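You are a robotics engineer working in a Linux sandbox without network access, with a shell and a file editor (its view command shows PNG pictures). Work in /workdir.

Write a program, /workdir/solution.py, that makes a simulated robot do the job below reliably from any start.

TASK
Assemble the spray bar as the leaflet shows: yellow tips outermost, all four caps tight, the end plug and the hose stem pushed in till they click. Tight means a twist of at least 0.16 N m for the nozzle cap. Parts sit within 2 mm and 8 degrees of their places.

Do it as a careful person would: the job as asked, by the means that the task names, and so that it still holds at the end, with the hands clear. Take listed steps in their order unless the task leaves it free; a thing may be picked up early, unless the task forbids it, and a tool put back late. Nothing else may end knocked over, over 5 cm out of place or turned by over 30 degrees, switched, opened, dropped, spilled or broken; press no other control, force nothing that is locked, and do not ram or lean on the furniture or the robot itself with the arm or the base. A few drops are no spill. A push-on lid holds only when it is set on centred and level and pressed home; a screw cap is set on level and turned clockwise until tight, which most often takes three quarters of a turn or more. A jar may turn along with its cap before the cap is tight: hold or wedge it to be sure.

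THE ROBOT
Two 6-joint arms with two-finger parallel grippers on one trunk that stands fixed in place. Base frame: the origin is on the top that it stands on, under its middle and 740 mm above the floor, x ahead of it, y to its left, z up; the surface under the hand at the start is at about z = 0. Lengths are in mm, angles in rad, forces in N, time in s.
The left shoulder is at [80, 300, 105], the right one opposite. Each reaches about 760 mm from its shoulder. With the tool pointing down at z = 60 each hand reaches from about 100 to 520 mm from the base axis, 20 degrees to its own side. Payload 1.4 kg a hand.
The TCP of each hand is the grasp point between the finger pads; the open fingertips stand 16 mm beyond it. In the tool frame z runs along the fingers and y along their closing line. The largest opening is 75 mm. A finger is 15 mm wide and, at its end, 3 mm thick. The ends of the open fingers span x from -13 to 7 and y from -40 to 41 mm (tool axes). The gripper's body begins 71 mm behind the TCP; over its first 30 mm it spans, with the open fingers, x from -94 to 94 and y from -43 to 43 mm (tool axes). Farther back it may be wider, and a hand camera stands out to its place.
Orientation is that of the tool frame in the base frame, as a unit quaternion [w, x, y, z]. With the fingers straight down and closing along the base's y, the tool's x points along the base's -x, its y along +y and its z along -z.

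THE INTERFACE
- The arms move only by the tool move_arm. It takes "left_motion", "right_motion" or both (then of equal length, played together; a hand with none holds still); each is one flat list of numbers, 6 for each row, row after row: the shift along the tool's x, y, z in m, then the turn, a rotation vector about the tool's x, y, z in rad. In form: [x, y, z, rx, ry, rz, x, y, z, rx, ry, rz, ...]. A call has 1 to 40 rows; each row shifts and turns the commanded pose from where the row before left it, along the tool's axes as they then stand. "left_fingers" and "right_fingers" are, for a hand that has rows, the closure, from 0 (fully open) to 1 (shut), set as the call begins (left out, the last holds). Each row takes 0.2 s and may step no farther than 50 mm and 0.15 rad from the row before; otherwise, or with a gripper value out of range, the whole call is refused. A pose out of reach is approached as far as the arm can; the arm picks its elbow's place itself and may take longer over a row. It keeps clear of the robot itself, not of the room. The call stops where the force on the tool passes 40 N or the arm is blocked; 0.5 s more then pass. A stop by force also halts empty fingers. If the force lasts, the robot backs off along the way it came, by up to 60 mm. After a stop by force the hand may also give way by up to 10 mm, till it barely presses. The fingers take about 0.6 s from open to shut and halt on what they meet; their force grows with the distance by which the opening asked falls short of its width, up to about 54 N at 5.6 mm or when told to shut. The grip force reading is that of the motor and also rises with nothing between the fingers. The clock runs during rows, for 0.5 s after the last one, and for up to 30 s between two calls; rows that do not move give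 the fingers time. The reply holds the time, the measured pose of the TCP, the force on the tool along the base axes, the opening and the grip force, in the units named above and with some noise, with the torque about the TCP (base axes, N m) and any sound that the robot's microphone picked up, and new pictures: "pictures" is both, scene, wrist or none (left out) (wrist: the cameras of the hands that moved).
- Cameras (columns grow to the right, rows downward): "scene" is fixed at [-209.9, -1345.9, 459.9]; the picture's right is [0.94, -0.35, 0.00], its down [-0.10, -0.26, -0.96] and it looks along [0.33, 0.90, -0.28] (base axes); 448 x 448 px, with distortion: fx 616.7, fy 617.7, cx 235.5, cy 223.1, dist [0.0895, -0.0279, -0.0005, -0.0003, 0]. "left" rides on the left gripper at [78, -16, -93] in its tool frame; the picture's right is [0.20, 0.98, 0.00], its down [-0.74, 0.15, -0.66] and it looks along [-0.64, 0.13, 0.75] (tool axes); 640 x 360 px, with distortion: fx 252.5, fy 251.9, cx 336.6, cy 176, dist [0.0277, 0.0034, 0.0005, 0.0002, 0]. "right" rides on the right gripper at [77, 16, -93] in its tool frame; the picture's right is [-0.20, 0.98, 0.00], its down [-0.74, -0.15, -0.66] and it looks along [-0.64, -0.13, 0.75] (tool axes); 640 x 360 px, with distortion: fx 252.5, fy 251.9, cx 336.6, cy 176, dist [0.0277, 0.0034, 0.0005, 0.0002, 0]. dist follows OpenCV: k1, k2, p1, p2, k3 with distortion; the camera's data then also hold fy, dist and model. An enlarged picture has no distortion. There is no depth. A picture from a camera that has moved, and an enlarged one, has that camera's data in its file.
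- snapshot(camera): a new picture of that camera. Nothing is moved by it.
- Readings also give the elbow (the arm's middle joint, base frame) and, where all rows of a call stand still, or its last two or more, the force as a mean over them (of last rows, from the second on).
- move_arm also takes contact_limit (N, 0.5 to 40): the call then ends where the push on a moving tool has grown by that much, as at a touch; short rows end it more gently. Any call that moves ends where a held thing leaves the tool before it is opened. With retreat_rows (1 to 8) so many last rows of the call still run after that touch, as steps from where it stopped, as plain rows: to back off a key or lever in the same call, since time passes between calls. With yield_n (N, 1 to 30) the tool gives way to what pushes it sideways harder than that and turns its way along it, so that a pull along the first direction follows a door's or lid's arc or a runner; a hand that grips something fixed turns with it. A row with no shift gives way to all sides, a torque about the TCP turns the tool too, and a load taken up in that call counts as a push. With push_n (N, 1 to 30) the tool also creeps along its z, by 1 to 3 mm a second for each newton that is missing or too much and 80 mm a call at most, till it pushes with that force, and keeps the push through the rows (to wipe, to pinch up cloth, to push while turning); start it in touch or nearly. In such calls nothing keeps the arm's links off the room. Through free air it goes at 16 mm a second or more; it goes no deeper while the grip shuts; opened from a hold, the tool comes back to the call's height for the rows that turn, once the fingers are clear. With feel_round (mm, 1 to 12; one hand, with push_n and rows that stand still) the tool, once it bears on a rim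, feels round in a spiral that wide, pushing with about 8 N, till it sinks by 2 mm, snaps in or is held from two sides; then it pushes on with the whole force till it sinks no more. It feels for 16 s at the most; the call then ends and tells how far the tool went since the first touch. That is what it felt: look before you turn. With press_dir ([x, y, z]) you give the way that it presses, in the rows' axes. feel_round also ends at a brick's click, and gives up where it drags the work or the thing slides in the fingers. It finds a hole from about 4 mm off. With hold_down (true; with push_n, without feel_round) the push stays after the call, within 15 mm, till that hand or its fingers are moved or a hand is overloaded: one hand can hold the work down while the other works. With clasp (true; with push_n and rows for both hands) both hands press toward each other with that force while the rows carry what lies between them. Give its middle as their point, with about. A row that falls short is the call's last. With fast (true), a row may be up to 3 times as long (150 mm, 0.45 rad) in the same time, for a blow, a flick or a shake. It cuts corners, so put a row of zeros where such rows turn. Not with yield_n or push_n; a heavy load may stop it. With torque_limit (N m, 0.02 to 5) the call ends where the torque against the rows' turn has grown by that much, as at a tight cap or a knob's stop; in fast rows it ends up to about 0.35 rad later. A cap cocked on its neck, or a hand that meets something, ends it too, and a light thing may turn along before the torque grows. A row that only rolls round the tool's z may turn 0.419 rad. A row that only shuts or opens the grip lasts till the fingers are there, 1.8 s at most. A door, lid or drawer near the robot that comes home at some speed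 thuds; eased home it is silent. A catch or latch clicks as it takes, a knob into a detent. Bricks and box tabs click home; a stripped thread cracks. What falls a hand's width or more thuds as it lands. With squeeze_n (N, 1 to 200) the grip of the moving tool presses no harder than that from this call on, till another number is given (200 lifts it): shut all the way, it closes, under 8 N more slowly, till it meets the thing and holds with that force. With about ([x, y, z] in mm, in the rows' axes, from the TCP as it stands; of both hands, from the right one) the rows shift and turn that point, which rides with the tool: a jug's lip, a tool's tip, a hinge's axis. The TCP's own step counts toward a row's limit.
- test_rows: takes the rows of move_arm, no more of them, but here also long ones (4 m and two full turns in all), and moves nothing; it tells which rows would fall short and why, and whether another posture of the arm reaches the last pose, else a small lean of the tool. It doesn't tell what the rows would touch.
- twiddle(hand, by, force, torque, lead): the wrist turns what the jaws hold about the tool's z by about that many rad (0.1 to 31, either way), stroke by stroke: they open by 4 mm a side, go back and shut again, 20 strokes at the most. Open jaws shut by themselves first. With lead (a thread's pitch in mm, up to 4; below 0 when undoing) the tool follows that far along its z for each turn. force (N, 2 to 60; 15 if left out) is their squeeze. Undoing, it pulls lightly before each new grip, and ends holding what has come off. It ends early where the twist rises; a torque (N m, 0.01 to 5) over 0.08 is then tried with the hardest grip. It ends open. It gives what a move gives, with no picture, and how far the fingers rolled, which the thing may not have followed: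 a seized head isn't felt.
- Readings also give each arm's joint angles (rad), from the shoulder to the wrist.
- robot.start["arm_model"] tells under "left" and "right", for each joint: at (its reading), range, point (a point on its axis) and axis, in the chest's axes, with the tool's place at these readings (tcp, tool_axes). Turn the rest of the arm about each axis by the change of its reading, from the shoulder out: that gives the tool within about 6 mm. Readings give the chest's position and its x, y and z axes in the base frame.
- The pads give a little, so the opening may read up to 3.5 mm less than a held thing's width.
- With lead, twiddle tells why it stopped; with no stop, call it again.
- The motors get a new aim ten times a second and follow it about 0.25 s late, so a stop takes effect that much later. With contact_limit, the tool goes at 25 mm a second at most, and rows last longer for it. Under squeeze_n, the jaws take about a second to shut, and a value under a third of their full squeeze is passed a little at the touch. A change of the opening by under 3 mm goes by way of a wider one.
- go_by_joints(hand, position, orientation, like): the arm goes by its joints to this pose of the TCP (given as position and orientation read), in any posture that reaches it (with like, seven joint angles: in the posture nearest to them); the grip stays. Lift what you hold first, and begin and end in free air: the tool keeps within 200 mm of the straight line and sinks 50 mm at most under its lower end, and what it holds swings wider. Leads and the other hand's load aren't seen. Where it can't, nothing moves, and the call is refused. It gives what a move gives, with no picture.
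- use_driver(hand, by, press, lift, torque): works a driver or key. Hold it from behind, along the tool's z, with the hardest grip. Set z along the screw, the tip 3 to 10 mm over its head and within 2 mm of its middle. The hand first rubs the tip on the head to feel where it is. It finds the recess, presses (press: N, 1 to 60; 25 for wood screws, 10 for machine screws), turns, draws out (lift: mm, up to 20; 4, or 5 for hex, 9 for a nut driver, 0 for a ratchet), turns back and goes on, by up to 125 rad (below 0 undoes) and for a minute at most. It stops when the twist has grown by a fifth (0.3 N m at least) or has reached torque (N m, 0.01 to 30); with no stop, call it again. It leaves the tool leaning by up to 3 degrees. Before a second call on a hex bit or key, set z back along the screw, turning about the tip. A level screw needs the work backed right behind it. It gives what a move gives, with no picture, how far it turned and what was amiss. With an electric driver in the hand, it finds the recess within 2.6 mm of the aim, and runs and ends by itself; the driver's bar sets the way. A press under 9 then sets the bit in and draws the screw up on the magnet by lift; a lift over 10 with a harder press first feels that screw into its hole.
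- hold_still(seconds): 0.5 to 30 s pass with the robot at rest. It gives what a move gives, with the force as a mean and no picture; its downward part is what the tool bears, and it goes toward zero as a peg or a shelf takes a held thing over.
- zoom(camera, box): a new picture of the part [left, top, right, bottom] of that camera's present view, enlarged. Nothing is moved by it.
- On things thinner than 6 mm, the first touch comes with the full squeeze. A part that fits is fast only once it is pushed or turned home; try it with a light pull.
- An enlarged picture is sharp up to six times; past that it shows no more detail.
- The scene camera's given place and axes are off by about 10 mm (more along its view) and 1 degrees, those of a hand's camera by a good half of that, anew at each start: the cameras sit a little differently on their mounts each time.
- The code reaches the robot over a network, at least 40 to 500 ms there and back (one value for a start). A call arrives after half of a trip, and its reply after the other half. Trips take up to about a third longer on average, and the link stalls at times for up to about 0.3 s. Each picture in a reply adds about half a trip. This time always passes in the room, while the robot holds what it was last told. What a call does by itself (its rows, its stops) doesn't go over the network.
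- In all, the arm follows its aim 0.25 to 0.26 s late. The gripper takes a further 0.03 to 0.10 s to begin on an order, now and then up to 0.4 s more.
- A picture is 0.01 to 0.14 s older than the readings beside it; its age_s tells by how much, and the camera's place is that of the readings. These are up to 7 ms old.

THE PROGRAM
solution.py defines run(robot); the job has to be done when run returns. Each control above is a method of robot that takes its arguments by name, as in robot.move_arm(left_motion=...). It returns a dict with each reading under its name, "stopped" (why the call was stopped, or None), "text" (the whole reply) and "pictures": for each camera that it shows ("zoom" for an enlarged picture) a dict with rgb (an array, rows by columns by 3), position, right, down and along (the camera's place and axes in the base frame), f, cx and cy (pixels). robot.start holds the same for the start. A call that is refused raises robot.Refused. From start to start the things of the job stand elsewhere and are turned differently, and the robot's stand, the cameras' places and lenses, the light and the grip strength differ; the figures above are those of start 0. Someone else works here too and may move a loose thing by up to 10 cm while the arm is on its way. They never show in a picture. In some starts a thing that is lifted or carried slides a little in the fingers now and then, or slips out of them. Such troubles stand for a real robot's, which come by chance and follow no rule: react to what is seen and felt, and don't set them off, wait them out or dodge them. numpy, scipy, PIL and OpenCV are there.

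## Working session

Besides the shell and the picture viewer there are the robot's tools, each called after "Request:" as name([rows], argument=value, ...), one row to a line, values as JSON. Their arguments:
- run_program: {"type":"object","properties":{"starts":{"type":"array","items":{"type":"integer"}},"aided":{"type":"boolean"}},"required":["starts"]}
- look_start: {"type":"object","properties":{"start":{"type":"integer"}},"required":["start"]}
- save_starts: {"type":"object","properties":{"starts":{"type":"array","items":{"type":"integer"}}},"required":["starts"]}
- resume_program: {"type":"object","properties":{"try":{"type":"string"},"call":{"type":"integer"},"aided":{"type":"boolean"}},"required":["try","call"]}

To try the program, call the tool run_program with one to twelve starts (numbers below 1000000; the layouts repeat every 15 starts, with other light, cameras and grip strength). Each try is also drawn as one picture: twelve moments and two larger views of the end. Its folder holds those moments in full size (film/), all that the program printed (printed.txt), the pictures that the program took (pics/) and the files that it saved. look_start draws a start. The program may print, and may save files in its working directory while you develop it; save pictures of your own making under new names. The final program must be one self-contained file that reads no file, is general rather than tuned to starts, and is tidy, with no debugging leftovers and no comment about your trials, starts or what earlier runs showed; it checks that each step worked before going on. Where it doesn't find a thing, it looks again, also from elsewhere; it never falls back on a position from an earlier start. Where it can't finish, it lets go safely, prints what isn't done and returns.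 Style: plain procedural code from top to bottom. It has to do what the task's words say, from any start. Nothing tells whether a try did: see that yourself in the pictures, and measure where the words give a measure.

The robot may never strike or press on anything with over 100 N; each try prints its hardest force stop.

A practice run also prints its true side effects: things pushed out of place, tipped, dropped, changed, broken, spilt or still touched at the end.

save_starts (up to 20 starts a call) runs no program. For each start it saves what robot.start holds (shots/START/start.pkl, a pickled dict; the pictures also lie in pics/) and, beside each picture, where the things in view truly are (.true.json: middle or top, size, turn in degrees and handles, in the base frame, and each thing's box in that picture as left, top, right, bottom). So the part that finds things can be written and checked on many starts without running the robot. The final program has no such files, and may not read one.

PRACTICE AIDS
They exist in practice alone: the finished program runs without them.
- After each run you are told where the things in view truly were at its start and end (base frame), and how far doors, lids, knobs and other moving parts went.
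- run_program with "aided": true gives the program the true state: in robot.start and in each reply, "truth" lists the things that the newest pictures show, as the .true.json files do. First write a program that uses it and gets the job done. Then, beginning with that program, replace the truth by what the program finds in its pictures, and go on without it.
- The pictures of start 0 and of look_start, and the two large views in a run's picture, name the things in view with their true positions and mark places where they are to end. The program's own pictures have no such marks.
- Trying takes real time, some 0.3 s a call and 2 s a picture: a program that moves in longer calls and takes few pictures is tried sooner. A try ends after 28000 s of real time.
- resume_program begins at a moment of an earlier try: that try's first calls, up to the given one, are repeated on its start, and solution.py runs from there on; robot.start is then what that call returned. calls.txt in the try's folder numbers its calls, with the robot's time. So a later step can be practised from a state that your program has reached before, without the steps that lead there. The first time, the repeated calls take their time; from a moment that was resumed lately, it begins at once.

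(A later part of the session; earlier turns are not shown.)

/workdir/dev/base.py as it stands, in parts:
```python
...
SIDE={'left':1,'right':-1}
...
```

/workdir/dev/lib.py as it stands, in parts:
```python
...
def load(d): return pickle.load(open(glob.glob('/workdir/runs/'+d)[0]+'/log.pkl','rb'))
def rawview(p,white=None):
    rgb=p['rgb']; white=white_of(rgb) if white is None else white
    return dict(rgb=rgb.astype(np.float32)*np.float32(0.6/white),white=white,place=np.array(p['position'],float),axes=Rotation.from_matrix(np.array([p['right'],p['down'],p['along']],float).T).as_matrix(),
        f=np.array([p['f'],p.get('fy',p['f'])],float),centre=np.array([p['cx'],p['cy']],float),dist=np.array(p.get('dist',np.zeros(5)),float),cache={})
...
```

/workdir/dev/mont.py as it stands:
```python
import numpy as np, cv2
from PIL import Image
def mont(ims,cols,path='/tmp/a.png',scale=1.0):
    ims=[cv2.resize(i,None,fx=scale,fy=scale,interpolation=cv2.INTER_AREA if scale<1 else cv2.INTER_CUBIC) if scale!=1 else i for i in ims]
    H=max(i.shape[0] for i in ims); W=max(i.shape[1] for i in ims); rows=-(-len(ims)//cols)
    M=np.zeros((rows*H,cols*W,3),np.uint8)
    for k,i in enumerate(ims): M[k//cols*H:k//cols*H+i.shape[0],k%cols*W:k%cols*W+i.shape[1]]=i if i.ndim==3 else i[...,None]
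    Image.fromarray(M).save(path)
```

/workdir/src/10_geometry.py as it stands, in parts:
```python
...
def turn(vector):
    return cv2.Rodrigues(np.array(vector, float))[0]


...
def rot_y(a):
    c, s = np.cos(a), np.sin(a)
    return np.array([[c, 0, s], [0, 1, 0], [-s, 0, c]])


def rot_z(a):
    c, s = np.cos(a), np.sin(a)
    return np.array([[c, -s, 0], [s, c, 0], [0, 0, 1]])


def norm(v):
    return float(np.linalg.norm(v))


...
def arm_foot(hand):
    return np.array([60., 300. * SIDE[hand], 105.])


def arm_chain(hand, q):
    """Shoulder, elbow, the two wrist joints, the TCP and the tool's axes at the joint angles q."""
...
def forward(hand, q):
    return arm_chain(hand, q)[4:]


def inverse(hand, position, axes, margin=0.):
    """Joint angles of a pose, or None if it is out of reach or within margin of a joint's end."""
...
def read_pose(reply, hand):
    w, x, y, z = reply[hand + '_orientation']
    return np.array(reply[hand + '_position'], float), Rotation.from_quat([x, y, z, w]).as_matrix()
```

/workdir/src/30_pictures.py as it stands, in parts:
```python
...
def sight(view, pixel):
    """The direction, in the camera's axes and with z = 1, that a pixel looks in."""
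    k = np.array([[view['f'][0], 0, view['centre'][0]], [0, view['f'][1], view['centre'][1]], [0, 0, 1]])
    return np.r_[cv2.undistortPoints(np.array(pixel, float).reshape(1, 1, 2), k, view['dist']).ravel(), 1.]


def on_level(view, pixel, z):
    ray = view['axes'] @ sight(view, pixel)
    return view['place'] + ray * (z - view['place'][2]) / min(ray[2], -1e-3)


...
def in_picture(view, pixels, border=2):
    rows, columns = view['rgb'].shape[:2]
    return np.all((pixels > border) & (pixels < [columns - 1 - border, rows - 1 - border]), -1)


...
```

View /tmp/a.png

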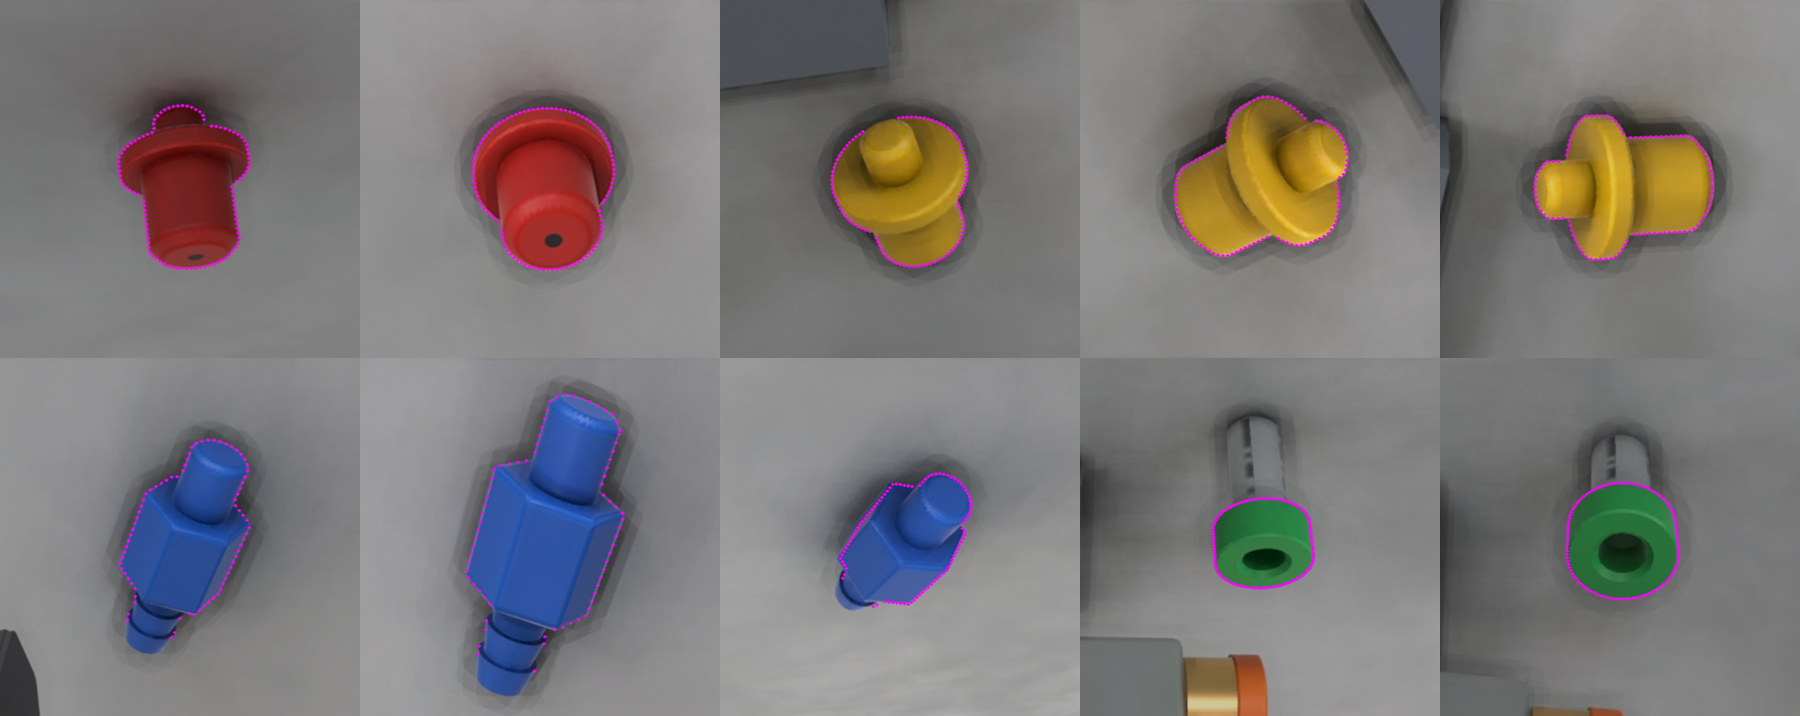

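```bash
cd /workdir; cat > src/40_calibration.py <<'EOF'
# ---------------------------------------------------------------- calibration
# The readings come from the motors. Per arm, these numbers turn them into the true pose of the hand:
# joint offsets (6), sag per N m of gravity (5), shift of the arm (3), its tilt (2), shift and turn of the
# camera on its mount (3 + 3), error of the focal length (1).

CAMERA_PLACE = {'left': np.array([77.8, -16., -94.2]), 'right': np.array([76.7, 16., -91.4])}
ERROR_SD = np.r_[[0.04] * 6, 0.002, 0.002, 0.01, 0.01, 0.01, [12.] * 3, [0.005] * 2, [4.] * 3, [0.01] * 3, 0.01]
SAG, SHIFT, TILT, MOUNT, MOUNT_TURN, FOCAL = slice(6, 11), slice(11, 14), slice(14, 16), slice(16, 19), slice(19, 22), 22


def camera_axes(hand):
    s = SIDE[hand]
    given = np.array([[0.203 * s, 0.979, 0.], [-0.7385, 0.153 * s, -0.657], [-0.643, 0.1335 * s, 0.754]])
    return Rotation.from_matrix(given.T).as_matrix()


def joint_lines(hand, q):
    """A point on each joint's axis, the axes, and the torque that gravity puts on each joint (N m)."""
    shoulder, elbow, wrist, neck, _, axes = arm_chain(hand, q)
    across = rot_z(q[0])[:, 1]
    points = np.array([arm_foot(hand), shoulder, elbow, wrist, neck, neck])
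    lines = np.array([UP, across, across, across, rot_z(q[0]) @ rot_y(q[1] + q[2] + q[3])[:, 0], axes[:, 2]])
    weights = np.array([12., 10., 4., 4., 8.])
    centres = np.array([(shoulder + elbow) / 2, (elbow + wrist) / 2, wrist, neck, neck + axes @ [10., 0., 60.]])
    torque = [lines[j] @ np.cross(weights[k:] @ (centres[k:] - points[j]), -UP) / 1000
              for j, k in enumerate((0, 0, 1, 3, 4, 4))]
    return points, lines, np.array(torque)


def true_hand(hand, errors, q):
    """The true pose of the hand at the read joint angles q."""
    position, axes = forward(hand, q + errors[:6] + np.r_[0, errors[SAG]] * joint_lines(hand, q)[2])
    tilt = turn(np.r_[errors[TILT], 0])
    return arm_foot(hand) + tilt @ (position - arm_foot(hand)) + errors[SHIFT], tilt @ axes


def true_camera(hand, errors, q):
    position, axes = true_hand(hand, errors, q)
    return position + axes @ (CAMERA_PLACE[hand] + errors[MOUNT]), axes @ turn(errors[MOUNT_TURN]) @ camera_axes(hand)


def camera_slopes(hand, q):
    """How the camera shifts and turns (two 3 x n matrices) with each of the arm's errors."""
    points, lines, torque = joint_lines(hand, q)
    position, axes = forward(hand, q)
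    place = position + axes @ CAMERA_PLACE[hand]
    shift, spin = np.zeros((3, len(ERROR_SD))), np.zeros((3, len(ERROR_SD)))
    shift[:, :6], spin[:, :6] = np.cross(lines, place - points).T, lines.T
    shift[:, SAG], spin[:, SAG] = shift[:, 1:6] * torque[1:], spin[:, 1:6] * torque[1:]
    shift[:, SHIFT] = np.eye(3)
    shift[:, TILT], spin[:, TILT] = np.cross(np.eye(3)[:2], place - arm_foot(hand)).T, np.eye(3)[:, :2]
    shift[:, MOUNT], spin[:, MOUNT_TURN] = axes, axes
    return shift, spin


EOF
cat > src/35_spots.py <<'EOF'
def colour_masks(view):
    if 'masks' not in view['cache']:
        hue, full, bright = cv2.split(cv2.cvtColor(cv2.GaussianBlur(view['rgb'], (0, 0), 0.6), cv2.COLOR_RGB2HSV))
        lit = bright > 0.1
        view['cache']['masks'] = {
            'green': lit & (hue > 100) & (hue < 170) & (full > 0.3),
            'red': lit & ((hue > 340) | (hue < 10)) & (full > 0.45),
            'orange': lit & (hue >= 10) & (hue < 26) & (full > 0.55),
            'gold': (bright > 0.2) & (hue >= 26) & (hue < 62) & (full > 0.4),
            'blue': lit & (hue > 205) & (hue < 240) & (full > 0.5)}
        view['cache']['hue'], view['cache']['full'] = hue, full
    return view['cache']['masks']


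def colour_blobs(view):
    """Patches of the parts' colours: colour, middle (pixels), area (pixels), outline, whether wholly in view."""
    found = []
    for colour, mask in colour_masks(view).items():
        for contour in cv2.findContours(mask.astype(np.uint8), cv2.RETR_EXTERNAL, cv2.CHAIN_APPROX_NONE)[0]:
            if len(contour) < 12:
                continue
            left, top, wide, high = cv2.boundingRect(contour)
            window = (slice(top, top + high), slice(left, left + wide))
            filled = np.zeros((high, wide), np.uint8)
            cv2.drawContours(filled, [contour], -1, 1, -1, offset=(-left, -top))
            own = (filled > 0) & mask[window]
            hue, full = np.median(view['cache']['hue'][window][own]), np.percentile(view['cache']['full'][window][own], 70)
            name = colour if colour != 'gold' else 'yellow' if (hue - 41) / 5 + (full - 0.7) / 0.12 > 0 else 'brass'
            rows, columns = np.nonzero(filled)
            found.append(dict(colour=name, pixel=np.array([columns.mean() + left, rows.mean() + top]), area=len(rows), hue=hue, full=full,
                              contour=contour[:, 0].astype(float), whole=bool(in_picture(view, contour[:, 0], 0).all())))
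    return found


def blob_size(view, blob, z):
    """The square root of a blob's area in mm, were it at height z."""
    ray = sight(view, blob['pixel'])
    return np.sqrt(blob['area']) * norm(on_level(view, blob['pixel'], z) - view['place']) / view['f'][0] / norm(ray) ** 1.5


EOF
cat >> dev/lib.py <<'EOF'
def views(L):
    out=[]; wh={}
    for i,(n,k,r) in enumerate(L):
        for c,p in r.get('pictures',{}).items():
            h=k['camera'] if c=='zoom' else c
            if h=='scene': continue
            v=rawview(p,wh.get(h) if c=='zoom' else None); wh[h]=v['white']
            R=v['axes']@camera_axes(h).T; v['qcam']=inverse(h,v['place']-R@CAMERA_PLACE[h],R,-0.05)
            if c!='zoom': v['qtool']=inverse(h,*read_pose(r,h),-0.05)
            v.update(hand=h,i=i,zoom=c=='zoom',truth=r.get('truth'),p=p); out.append(v)
    return out
def truths(L):
    T={}
    for n,k,r in L:
        for t in r.get('truth',[]): T[tuple(t['centre'])]=t
    return list(T.values())
EOF
cat > dev/an1.py <<'EOF'
exec(open('/workdir/dev/lib.py').read())
D={}
for s in range(15):
    L=load(f'00[78]_start{s}'); V=views(L); O=[]
    for v in V:
        if v['zoom']: continue
        for b in colour_blobs(v):
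            if b['whole']: O.append(dict(hand=v['hand'],i=v['i'],qcam=v['qcam'],qtool=v['qtool'],colour=b['colour'],ray=sight(v,b['pixel']),size=blob_size(v,b,15),X=on_level(v,b['pixel'],15),hue=b['hue'],full=b['full'],pixel=b['pixel']))
    D[s]=(O,truths(L))
pickle.dump(D,open('/tmp/obs.pkl','wb'))
EOF
time python3 dev/an1.py
cat > dev/an2.py <<'EOF'
exec(open('/workdir/dev/lib.py').read())
D=pickle.load(open('/tmp/obs.pkl','rb'))
NAME={'green':'tip filter','red':'spray tip','yellow':'spray tip','orange':'end plug','blue':'hose stem'}
def fit(s,h,src,sd):
    O,T=D[s]; O=[o for o in O if o['hand']==h and o['colour'] in NAME and o[src] is not None and 12<o['size']<(21 if NAME[o['colour']][0] in 'ts' else 33)]
    e=np.zeros(23); S={o['i']:camera_slopes(h,o[src]) for o in O}; Q={o['i']:o[src] for o in O}
    for tol in (30,20,12,8,5,3,2,2,1.5,1.5,1.5):
        H=np.diag(1/sd**2); g=-e/sd**2; R=[]; C={i:true_camera(h,e,q) for i,q in Q.items()}
        for o in O:
            c,A=C[o['i']]; X=np.array([np.array(t['centre'])+[0,0,11.5*(t['name']=='tip filter')] for t in T if t['name']==NAME[o['colour']] and t['tilt'] in (0,90)])
            d=(X-c)@A; u=d[:,:2]/d[:,2:]*(1+e[22]); r=(o['ray'][:2]-u)*d[:,2:]; j=np.linalg.norm(r,axis=1).argmin(); r=r[j]; d=d[j]
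            if d[2]<0 or norm(r)>3*tol: continue
            P=np.array([[1,0,-d[0]/d[2]],[0,1,-d[1]/d[2]]])@A.T; sh,sp=S[o['i']]
            J=P@(-sh-np.cross(sp.T,X[j]-c).T); J[:,22]=d[:2]
            sg=np.hypot(0.5,0.0015*d[2])*(1 if NAME[o['colour']][0] in 'ts' else 2.5); w=1/(1+(norm(r)/tol)**2)**2/sg**2
            H+=w*J.T@J; g+=w*J.T@r; R.append((norm(r),d[2],sg,NAME[o['colour']][0] in 'ts'))
        e=e+np.linalg.solve(H,g)
    R=np.array(R); return e,R,np.sqrt(np.diag(np.linalg.inv(H)))
if __name__=='__main__':
  for src in ('qcam','qtool'):
    E=[];RR=[];SS=[]
    for s in range(15):
        for h in SIDE:
            e,R,sg=fit(s,h,src,ERROR_SD); E.append(e); RR.append(R); SS.append(sg)
            if src=='qtool' and s<7: print(s,h[0],len(R),'%.2f'%np.median(R[R[:,3]>0,0]),np.degrees(e[:6]).round(1),np.degrees(e[SAG]).round(2),e[SHIFT].round(0),np.degrees(e[TILT]).round(1),e[MOUNT].round(0),np.degrees(e[MOUNT_TURN]).round(1),e[22].round(3))
    R=np.vstack(RR); R=R[R[:,3]>0]; print(src,np.median(R[:,0]),np.median(R[R[:,1]<230,0]),len(R))
    k=np.r_[[57.3]*11,1,1,1,57.3,57.3,1,1,1,57.3,57.3,57.3,100]; E=np.array(E)*k
    print('meanL',E[::2].mean(0));print('meanR',E[1::2].mean(0)); print('sdL',E[::2].std(0));print('sdR',E[1::2].std(0)); print('post',np.median(SS,0)*k)
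EOF
time python3 dev/an2.py
```

```text
qcam 0.5853765208439872 0.4200507997910496 1271
meanL [-0.22  0.32  0.2  -0.87 -0.51 -0.1   0.01 -0.01  0.13  0.   -0.02 -1.98 -0.69 -2.61  0.16 -0.44 -1.72 -0.65 -0.06  0.25 -0.32  0.03 -0.48]
meanR [ 0.06  0.32  0.2   0.77 -0.07 -0.52  0.    0.    0.25  0.03 -0.02  4.76  0.31 -1.7  -0.17 -0.58 -0.15  0.64 -3.08 -0.21 -0.24 -0.06 -0.67]
sdL [0.33 0.43 0.3  1.95 1.24 1.79 0.03 0.02 0.24 0.26 0.03 8.93 2.56 2.47 0.15 0.21 4.22 4.09 4.51 0.28 0.29 0.23 0.5 ]
sdR [0.32 0.25 0.53 1.56 0.96 2.45 0.02 0.02 0.19 0.27 0.03 6.26 1.79 2.77 0.09 0.27 5.19 3.28 4.49 0.39 0.4  0.22 0.42]
post [0.09 0.31 0.71 0.43 0.1  0.54 0.02 0.11 0.36 0.43 0.57 0.52 0.41 2.27 0.13 0.17 1.03 1.23 1.53 0.1  0.15 0.53 0.43]
0 l 38 0.61 [-0.4  0.2 -0.3 -1.9 -1.6  2. ] [ 0.01 -0.    0.16  0.03 -0.  ] [-9. -4. -0.] [ 0.2 -0.3] [-5. -0.  2.] [ 0.4 -0.3  0.2] -0.003
0 r 57 0.65 [-0.5  0.2  0.6 -2.7 -1.9 -4.2] [ 0.01  0.03  0.2   0.32 -0.06] [-7.  1.  2.] [-0.3 -0.6] [ 12.  -0. -11.] [-0.1  0.6 -0.2] -0.006
1 l 22 0.30 [-0.2  0.4  0.5 -1.8 -0.5  2.4] [ 0.02 -0.01 -0.33  0.35  0.  ] [-5. -3. -3.] [ 0.  -0.2] [-1. -6. -7.] [-0.3 -0.1  0.4] -0.006
1 r 49 0.43 [-0.3  0.4  0.1  1.6 -0.9  1.9] [-0.02  0.01  0.38  0.58 -0.01] [ 9. -1. -5.] [-0.2 -0.5] [ 6.  1. -8.] [0.  0.2 0.1] -0.001
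2 l 41 0.49 [-0.1  0.1  0.8 -1.2 -0.7  2.7] [-0.01  0.01  0.37  0.18 -0.04] [-2. -4.  1.] [ 0.2 -0.5] [ 6. -7. -6.] [-0.2  0.   0.5] -0.014
2 r 69 0.55 [ 0.   0.   0.1  0.8 -0.6 -1.8] [ 0.02 -0.02  0.13  0.13 -0.03] [ 3.  0. -4.] [-0.1 -0.5] [-3.  0.  6.] [ 0.  -0.4 -0.1] -0.004
3 l 47 0.64 [-0.   0.1  0.7  2.1 -0.2 -0. ] [-0.   -0.02  0.17  0.16  0.04] [11. -2. -2.] [ 0.  -0.3] [-6.  7. -0.] [ 0.7 -0.5 -0.3] 0.005
3 r 53 0.63 [ 0.4  0.1  0.7  1.   0.5 -4.5] [ 0.   -0.    0.3   0.14 -0.01] [ 7.  3. -1.] [-0.1 -0.5] [ 8.  8. -9.] [ 0.4 -0.3 -0.6] -0.016
4 l 44 0.61 [ 0.1  0.   0.6  0.  -0.  -1.7] [ 0.02  0.02  0.15 -0.16 -0.06] [ 4. -0. -5.] [ 0.4 -0.8] [ 1. -7.  1.] [ 0.5 -0.6  0.2] -0.01
4 r 53 0.65 [-0.4  0.4 -1.1  1.2 -1.2  1.1] [ 0.02 -0.02  0.03  0.18 -0.01] [ 1. -1. -8.] [-0.3 -0.7] [-6.  9. -5.] [-0.2 -0.4 -0.3] -0.014
5 l 33 0.66 [-0.8 -0.3  0.1 -2.9 -2.6 -1.5] [ 0.08 -0.03 -0.05 -0.11 -0.02] [-12.  -1.  -4.] [-0.  -0.4] [-4.  3.  1.] [ 0.5 -0.1 -0.2] 0.0
5 r 65 0.71 [-0.2  0.7  1.1  0.8 -0.7 -0.1] [-0.01  0.    0.49 -0.15 -0.04] [ 9. -0. -3.] [-0.1 -1. ] [ 0.  1. -1.] [ 0.3  0.4 -0.1] -0.006
6 l 51 0.44 [-0.6  0.3 -0.1  0.4 -1.6  1.4] [ 0.   -0.04  0.13 -0.5  -0.03] [ 1. -3. -5.] [ 0.2 -0.4] [-2. -1.  3.] [ 0.1 -0.4  0.2] -0.003
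6 r 56 0.56 [ 0.3  0.3  0.2  0.6 -0.   2.4] [-0.01  0.01  0.16 -0.29  0.01] [ 4. -3. -5.] [-0.2 -0.7] [-6. -1.  1.] [-1.  -0.4  0.2] -0.004
qtool 0.6189269863628117 0.4151716528458224 1268
meanL [-0.19  0.29  0.29 -0.96 -0.5  -0.07  0.01 -0.01  0.14 -0.03 -0.01 -2.36 -0.73 -1.76  0.16 -0.43 -1.97 -0.66  0.4   0.25 -0.3   0.04 -0.44]
meanR [ 0.04  0.33  0.16  0.81 -0.08 -0.53 -0.    0.    0.19  0.09 -0.02  4.69  0.2  -3.72 -0.18 -0.56  0.4   0.78 -4.86 -0.19 -0.2  -0.06 -0.72]
sdL [0.36 0.37 0.37 1.91 1.23 1.8  0.03 0.02 0.24 0.3  0.03 9.   2.33 2.51 0.14 0.22 4.12 4.17 4.65 0.3  0.3  0.23 0.54]
sdR [0.31 0.31 0.53 1.57 0.95 2.46 0.02 0.01 0.18 0.27 0.03 6.24 1.7  2.45 0.07 0.26 5.24 3.17 4.54 0.39 0.39 0.22 0.41]
post [0.09 0.31 0.7  0.43 0.1  0.54 0.02 0.11 0.35 0.43 0.57 0.54 0.41 2.28 0.14 0.17 1.03 1.24 1.52 0.1  0.15 0.53 0.43]
real	0m14.266s
user	0m14.189s
sys	0m1.674s

real	0m20.874s
user	0m20.960s
sys	0m0.076s
```

```bash
cd /workdir && ls -la . src dev runs | head -100 && wc -l src/* dev/*.py && cat src/10_geometry.py src/20_shapes.py
```

```text
.:
total 40
drwxr-xr-x  8 agent agent 4096 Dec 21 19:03 .
drwxr-xr-x 22 root  root  4096 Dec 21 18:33 ..
drwxr-xr-x  2 agent agent 4096 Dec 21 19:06 dev
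drwxr-xr-x  2 agent agent 4096 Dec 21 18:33 pics
drwxr-xr-x 22 agent agent 4096 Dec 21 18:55 runs
drwxr-xr-x 17 agent agent 4096 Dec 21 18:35 shots
-rw-r--r--  1 agent agent 7442 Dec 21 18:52 solution.py
drwxr-xr-x  2 agent agent 4096 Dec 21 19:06 src
drwxr-xr-x  3 agent agent 4096 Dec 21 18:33 start0

dev:
total 36
drwxr-xr-x 2 agent agent 4096 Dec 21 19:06 .
drwxr-xr-x 8 agent agent 4096 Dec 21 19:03 ..
-rw-r--r-- 1 agent agent  498 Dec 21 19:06 an1.py
-rw-r--r-- 1 agent agent 2225 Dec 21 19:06 an2.py
-rw-r--r-- 1 agent agent 3523 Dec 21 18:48 base.py
-rw-r--r-- 1 agent agent 1926 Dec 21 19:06 lib.py
-rw-r--r-- 1 agent agent  529 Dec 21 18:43 mont.py
-rw-r--r-- 1 agent agent  419 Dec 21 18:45 truthpose.py
-rw-r--r-- 1 agent agent 1681 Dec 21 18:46 vis0.py

runs:
total 88
drwxr-xr-x 22 agent agent 4096 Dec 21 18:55 .
drwxr-xr-x  8 agent agent 4096 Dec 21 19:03 ..
drwxr-xr-x  3 agent agent 4096 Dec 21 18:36 002_start7
drwxr-xr-x  4 agent agent 4096 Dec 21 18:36 003_start7
drwxr-xr-x  4 agent agent 4096 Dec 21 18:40 004_start7
drwxr-xr-x  4 agent agent 4096 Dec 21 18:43 005_start7
drwxr-xr-x  4 agent agent 4096 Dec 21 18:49 006_start0
drwxr-xr-x  4 agent agent 4096 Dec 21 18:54 007_start0
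drwxr-xr-x  4 agent agent 4096 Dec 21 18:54 007_start1
drwxr-xr-x  4 agent agent 4096 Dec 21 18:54 007_start2
drwxr-xr-x  4 agent agent 4096 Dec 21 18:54 007_start3
drwxr-xr-x  4 agent agent 4096 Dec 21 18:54 007_start4
drwxr-xr-x  4 agent agent 4096 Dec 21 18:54 007_start5
drwxr-xr-x  4 agent agent 4096 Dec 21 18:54 007_start6
drwxr-xr-x  4 agent agent 4096 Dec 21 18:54 007_start7
drwxr-xr-x  4 agent agent 4096 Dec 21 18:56 008_start10
drwxr-xr-x  4 agent agent 4096 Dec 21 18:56 008_start11
drwxr-xr-x  4 agent agent 4096 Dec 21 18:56 008_start12
drwxr-xr-x  4 agent agent 4096 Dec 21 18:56 008_start13
drwxr-xr-x  4 agent agent 4096 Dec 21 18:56 008_start14
drwxr-xr-x  4 agent agent 4096 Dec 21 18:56 008_start8
drwxr-xr-x  4 agent agent 4096 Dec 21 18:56 008_start9

src:
total 32
drwxr-xr-x 2 agent agent 4096 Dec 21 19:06 .
drwxr-xr-x 8 agent agent 4096 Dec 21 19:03 ..
-rw-r--r-- 1 agent agent 3444 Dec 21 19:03 10_geometry.py
-rw-r--r-- 1 agent agent  470 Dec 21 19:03 20_shapes.py
-rw-r--r-- 1 agent agent 7721 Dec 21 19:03 30_pictures.py
-rw-r--r-- 1 agent agent 2212 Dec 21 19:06 35_spots.py
-rw-r--r-- 1 agent agent 2891 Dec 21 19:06 40_calibration.py
  109 src/10_geometry.py
   12 src/20_shapes.py
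  146 src/30_pictures.py
   40 src/35_spots.py
   55 src/40_calibration.py
   10 dev/an1.py
   28 dev/an2.py
   72 dev/base.py
   34 dev/lib.py
    8 dev/mont.py
    8 dev/truthpose.py
   28 dev/vis0.py
  550 total
import cv2
import numpy as np
from scipy import ndimage
from scipy.spatial.transform import Rotation

# ---------------------------------------------------------------- geometry
# Lengths are in mm, angles in rad. A pose is a pair (position, 3 x 3 matrix of axes).

SIDE = {'left': 1, 'right': -1}
UP = np.array([0., 0., 1.])
DOWN = np.diag([-1., 1., -1.])
HALF = np.pi / 2
JOINT_LOW = np.array([-2.583, -1.536, 0.035, -1.536, 0.035, -2.059])
JOINT_HIGH = np.array([2.583, 2.059, 3.054, 1.536, 3.107, 2.059])
UPPER_ARM, FOREARM, WRIST, HAND = 264.07, np.array([-60., 0., 245.]), 74., np.array([44., 0., 166.3])


def turn(vector):
    return cv2.Rodrigues(np.array(vector, float))[0]


def turn_vector(matrix):
    return Rotation.from_matrix(matrix).as_rotvec()


def rot_x(a):
    c, s = np.cos(a), np.sin(a)
    return np.array([[1, 0, 0], [0, c, -s], [0, s, c]])


def rot_y(a):
    c, s = np.cos(a), np.sin(a)
    return np.array([[c, 0, s], [0, 1, 0], [-s, 0, c]])


def rot_z(a):
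    c, s = np.cos(a), np.sin(a)
    return np.array([[c, -s, 0], [s, c, 0], [0, 0, 1]])


def norm(v):
    return float(np.linalg.norm(v))


def unit(v):
    return np.array(v, float) / norm(v)


def wrap(a, period=2 * np.pi):
    return (a + period / 2) % period - period / 2


def angle_between(a, b):
    return float(np.arccos(np.clip(unit(a) @ unit(b), -1, 1)))


def tool_axes(yaw, lean=0.):
    """Fingers down, the camera looking toward yaw; lean swings the fingertips that way."""
    return rot_z(yaw) @ rot_y(-lean) @ DOWN


def arm_foot(hand):
    return np.array([60., 300. * SIDE[hand], 105.])


def arm_chain(hand, q):
    """Shoulder, elbow, the two wrist joints, the TCP and the tool's axes at the joint angles q."""
    swing, pitch = rot_z(q[0]), q[1] + q[2] + q[3]
    shoulder = arm_foot(hand) + swing @ [20., 0., 0.]
    elbow = shoulder + swing @ rot_y(q[1]) @ [0., 0., UPPER_ARM]
    wrist = elbow + swing @ rot_y(q[1] + q[2]) @ FOREARM
    neck = wrist + swing @ rot_y(pitch) @ [0., 0., WRIST]
    axes = swing @ rot_y(pitch) @ rot_x(q[4] - HALF) @ rot_z(q[5])
    return shoulder, elbow, wrist, neck, neck + axes @ HAND, axes


def forward(hand, q):
    return arm_chain(hand, q)[4:]


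def inverse(hand, position, axes, margin=0.):
    """Joint angles of a pose, or None if it is out of reach or within margin of a joint's end."""
    neck = position - axes @ HAND - arm_foot(hand)
    swing = np.arctan2(neck[1], neck[0])
    m = rot_z(-swing) @ axes
    pitch = np.arctan2(m[0, 2], m[2, 2]) % (2 * np.pi)
    out = np.hypot(neck[0], neck[1]) - 20 - WRIST * np.sin(pitch)
    high = neck[2] - WRIST * np.cos(pitch)
    fore = norm(FOREARM)
    k = (out * out + high * high - UPPER_ARM ** 2 - fore ** 2) / (2 * UPPER_ARM * fore)
    if abs(k) > 1:
        return None
    bend = np.arccos(k)
    q1 = np.arctan2(out, high) - np.arctan2(fore * np.sin(bend), UPPER_ARM + fore * k)
    q2 = bend + np.arctan2(-FOREARM[0], FOREARM[2])
    q = np.array([swing, q1, q2, pitch - q1 - q2, HALF - np.arcsin(np.clip(m[1, 2], -1, 1)),
                  np.arctan2(m[1, 0], m[1, 1])])
    return q if np.all(q > JOINT_LOW + margin) and np.all(q < JOINT_HIGH - margin) else None


def mirrored(q):
    return np.array([-q[0], q[1], q[2], q[3], np.pi - q[4], -q[5]])


def read_pose(reply, hand):
    w, x, y, z = reply[hand + '_orientation']
    return np.array(reply[hand + '_position'], float), Rotation.from_quat([x, y, z, w]).as_matrix()


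# ---------------------------------------------------------------- shapes
# A shape is a list of convex pieces, each a cloud of points; z runs along the part's axis.

def round_piece(*rings, sides=40, phase=0.):
    a = phase + np.arange(sides) * 2 * np.pi / sides
    return np.vstack([np.c_[r * np.cos(a), r * np.sin(a), np.full(sides, float(z))] for r, z in rings])


def box_piece(x, y, z):
    return np.array([[a, b, c] for a in x for b in y for c in z], float)
```

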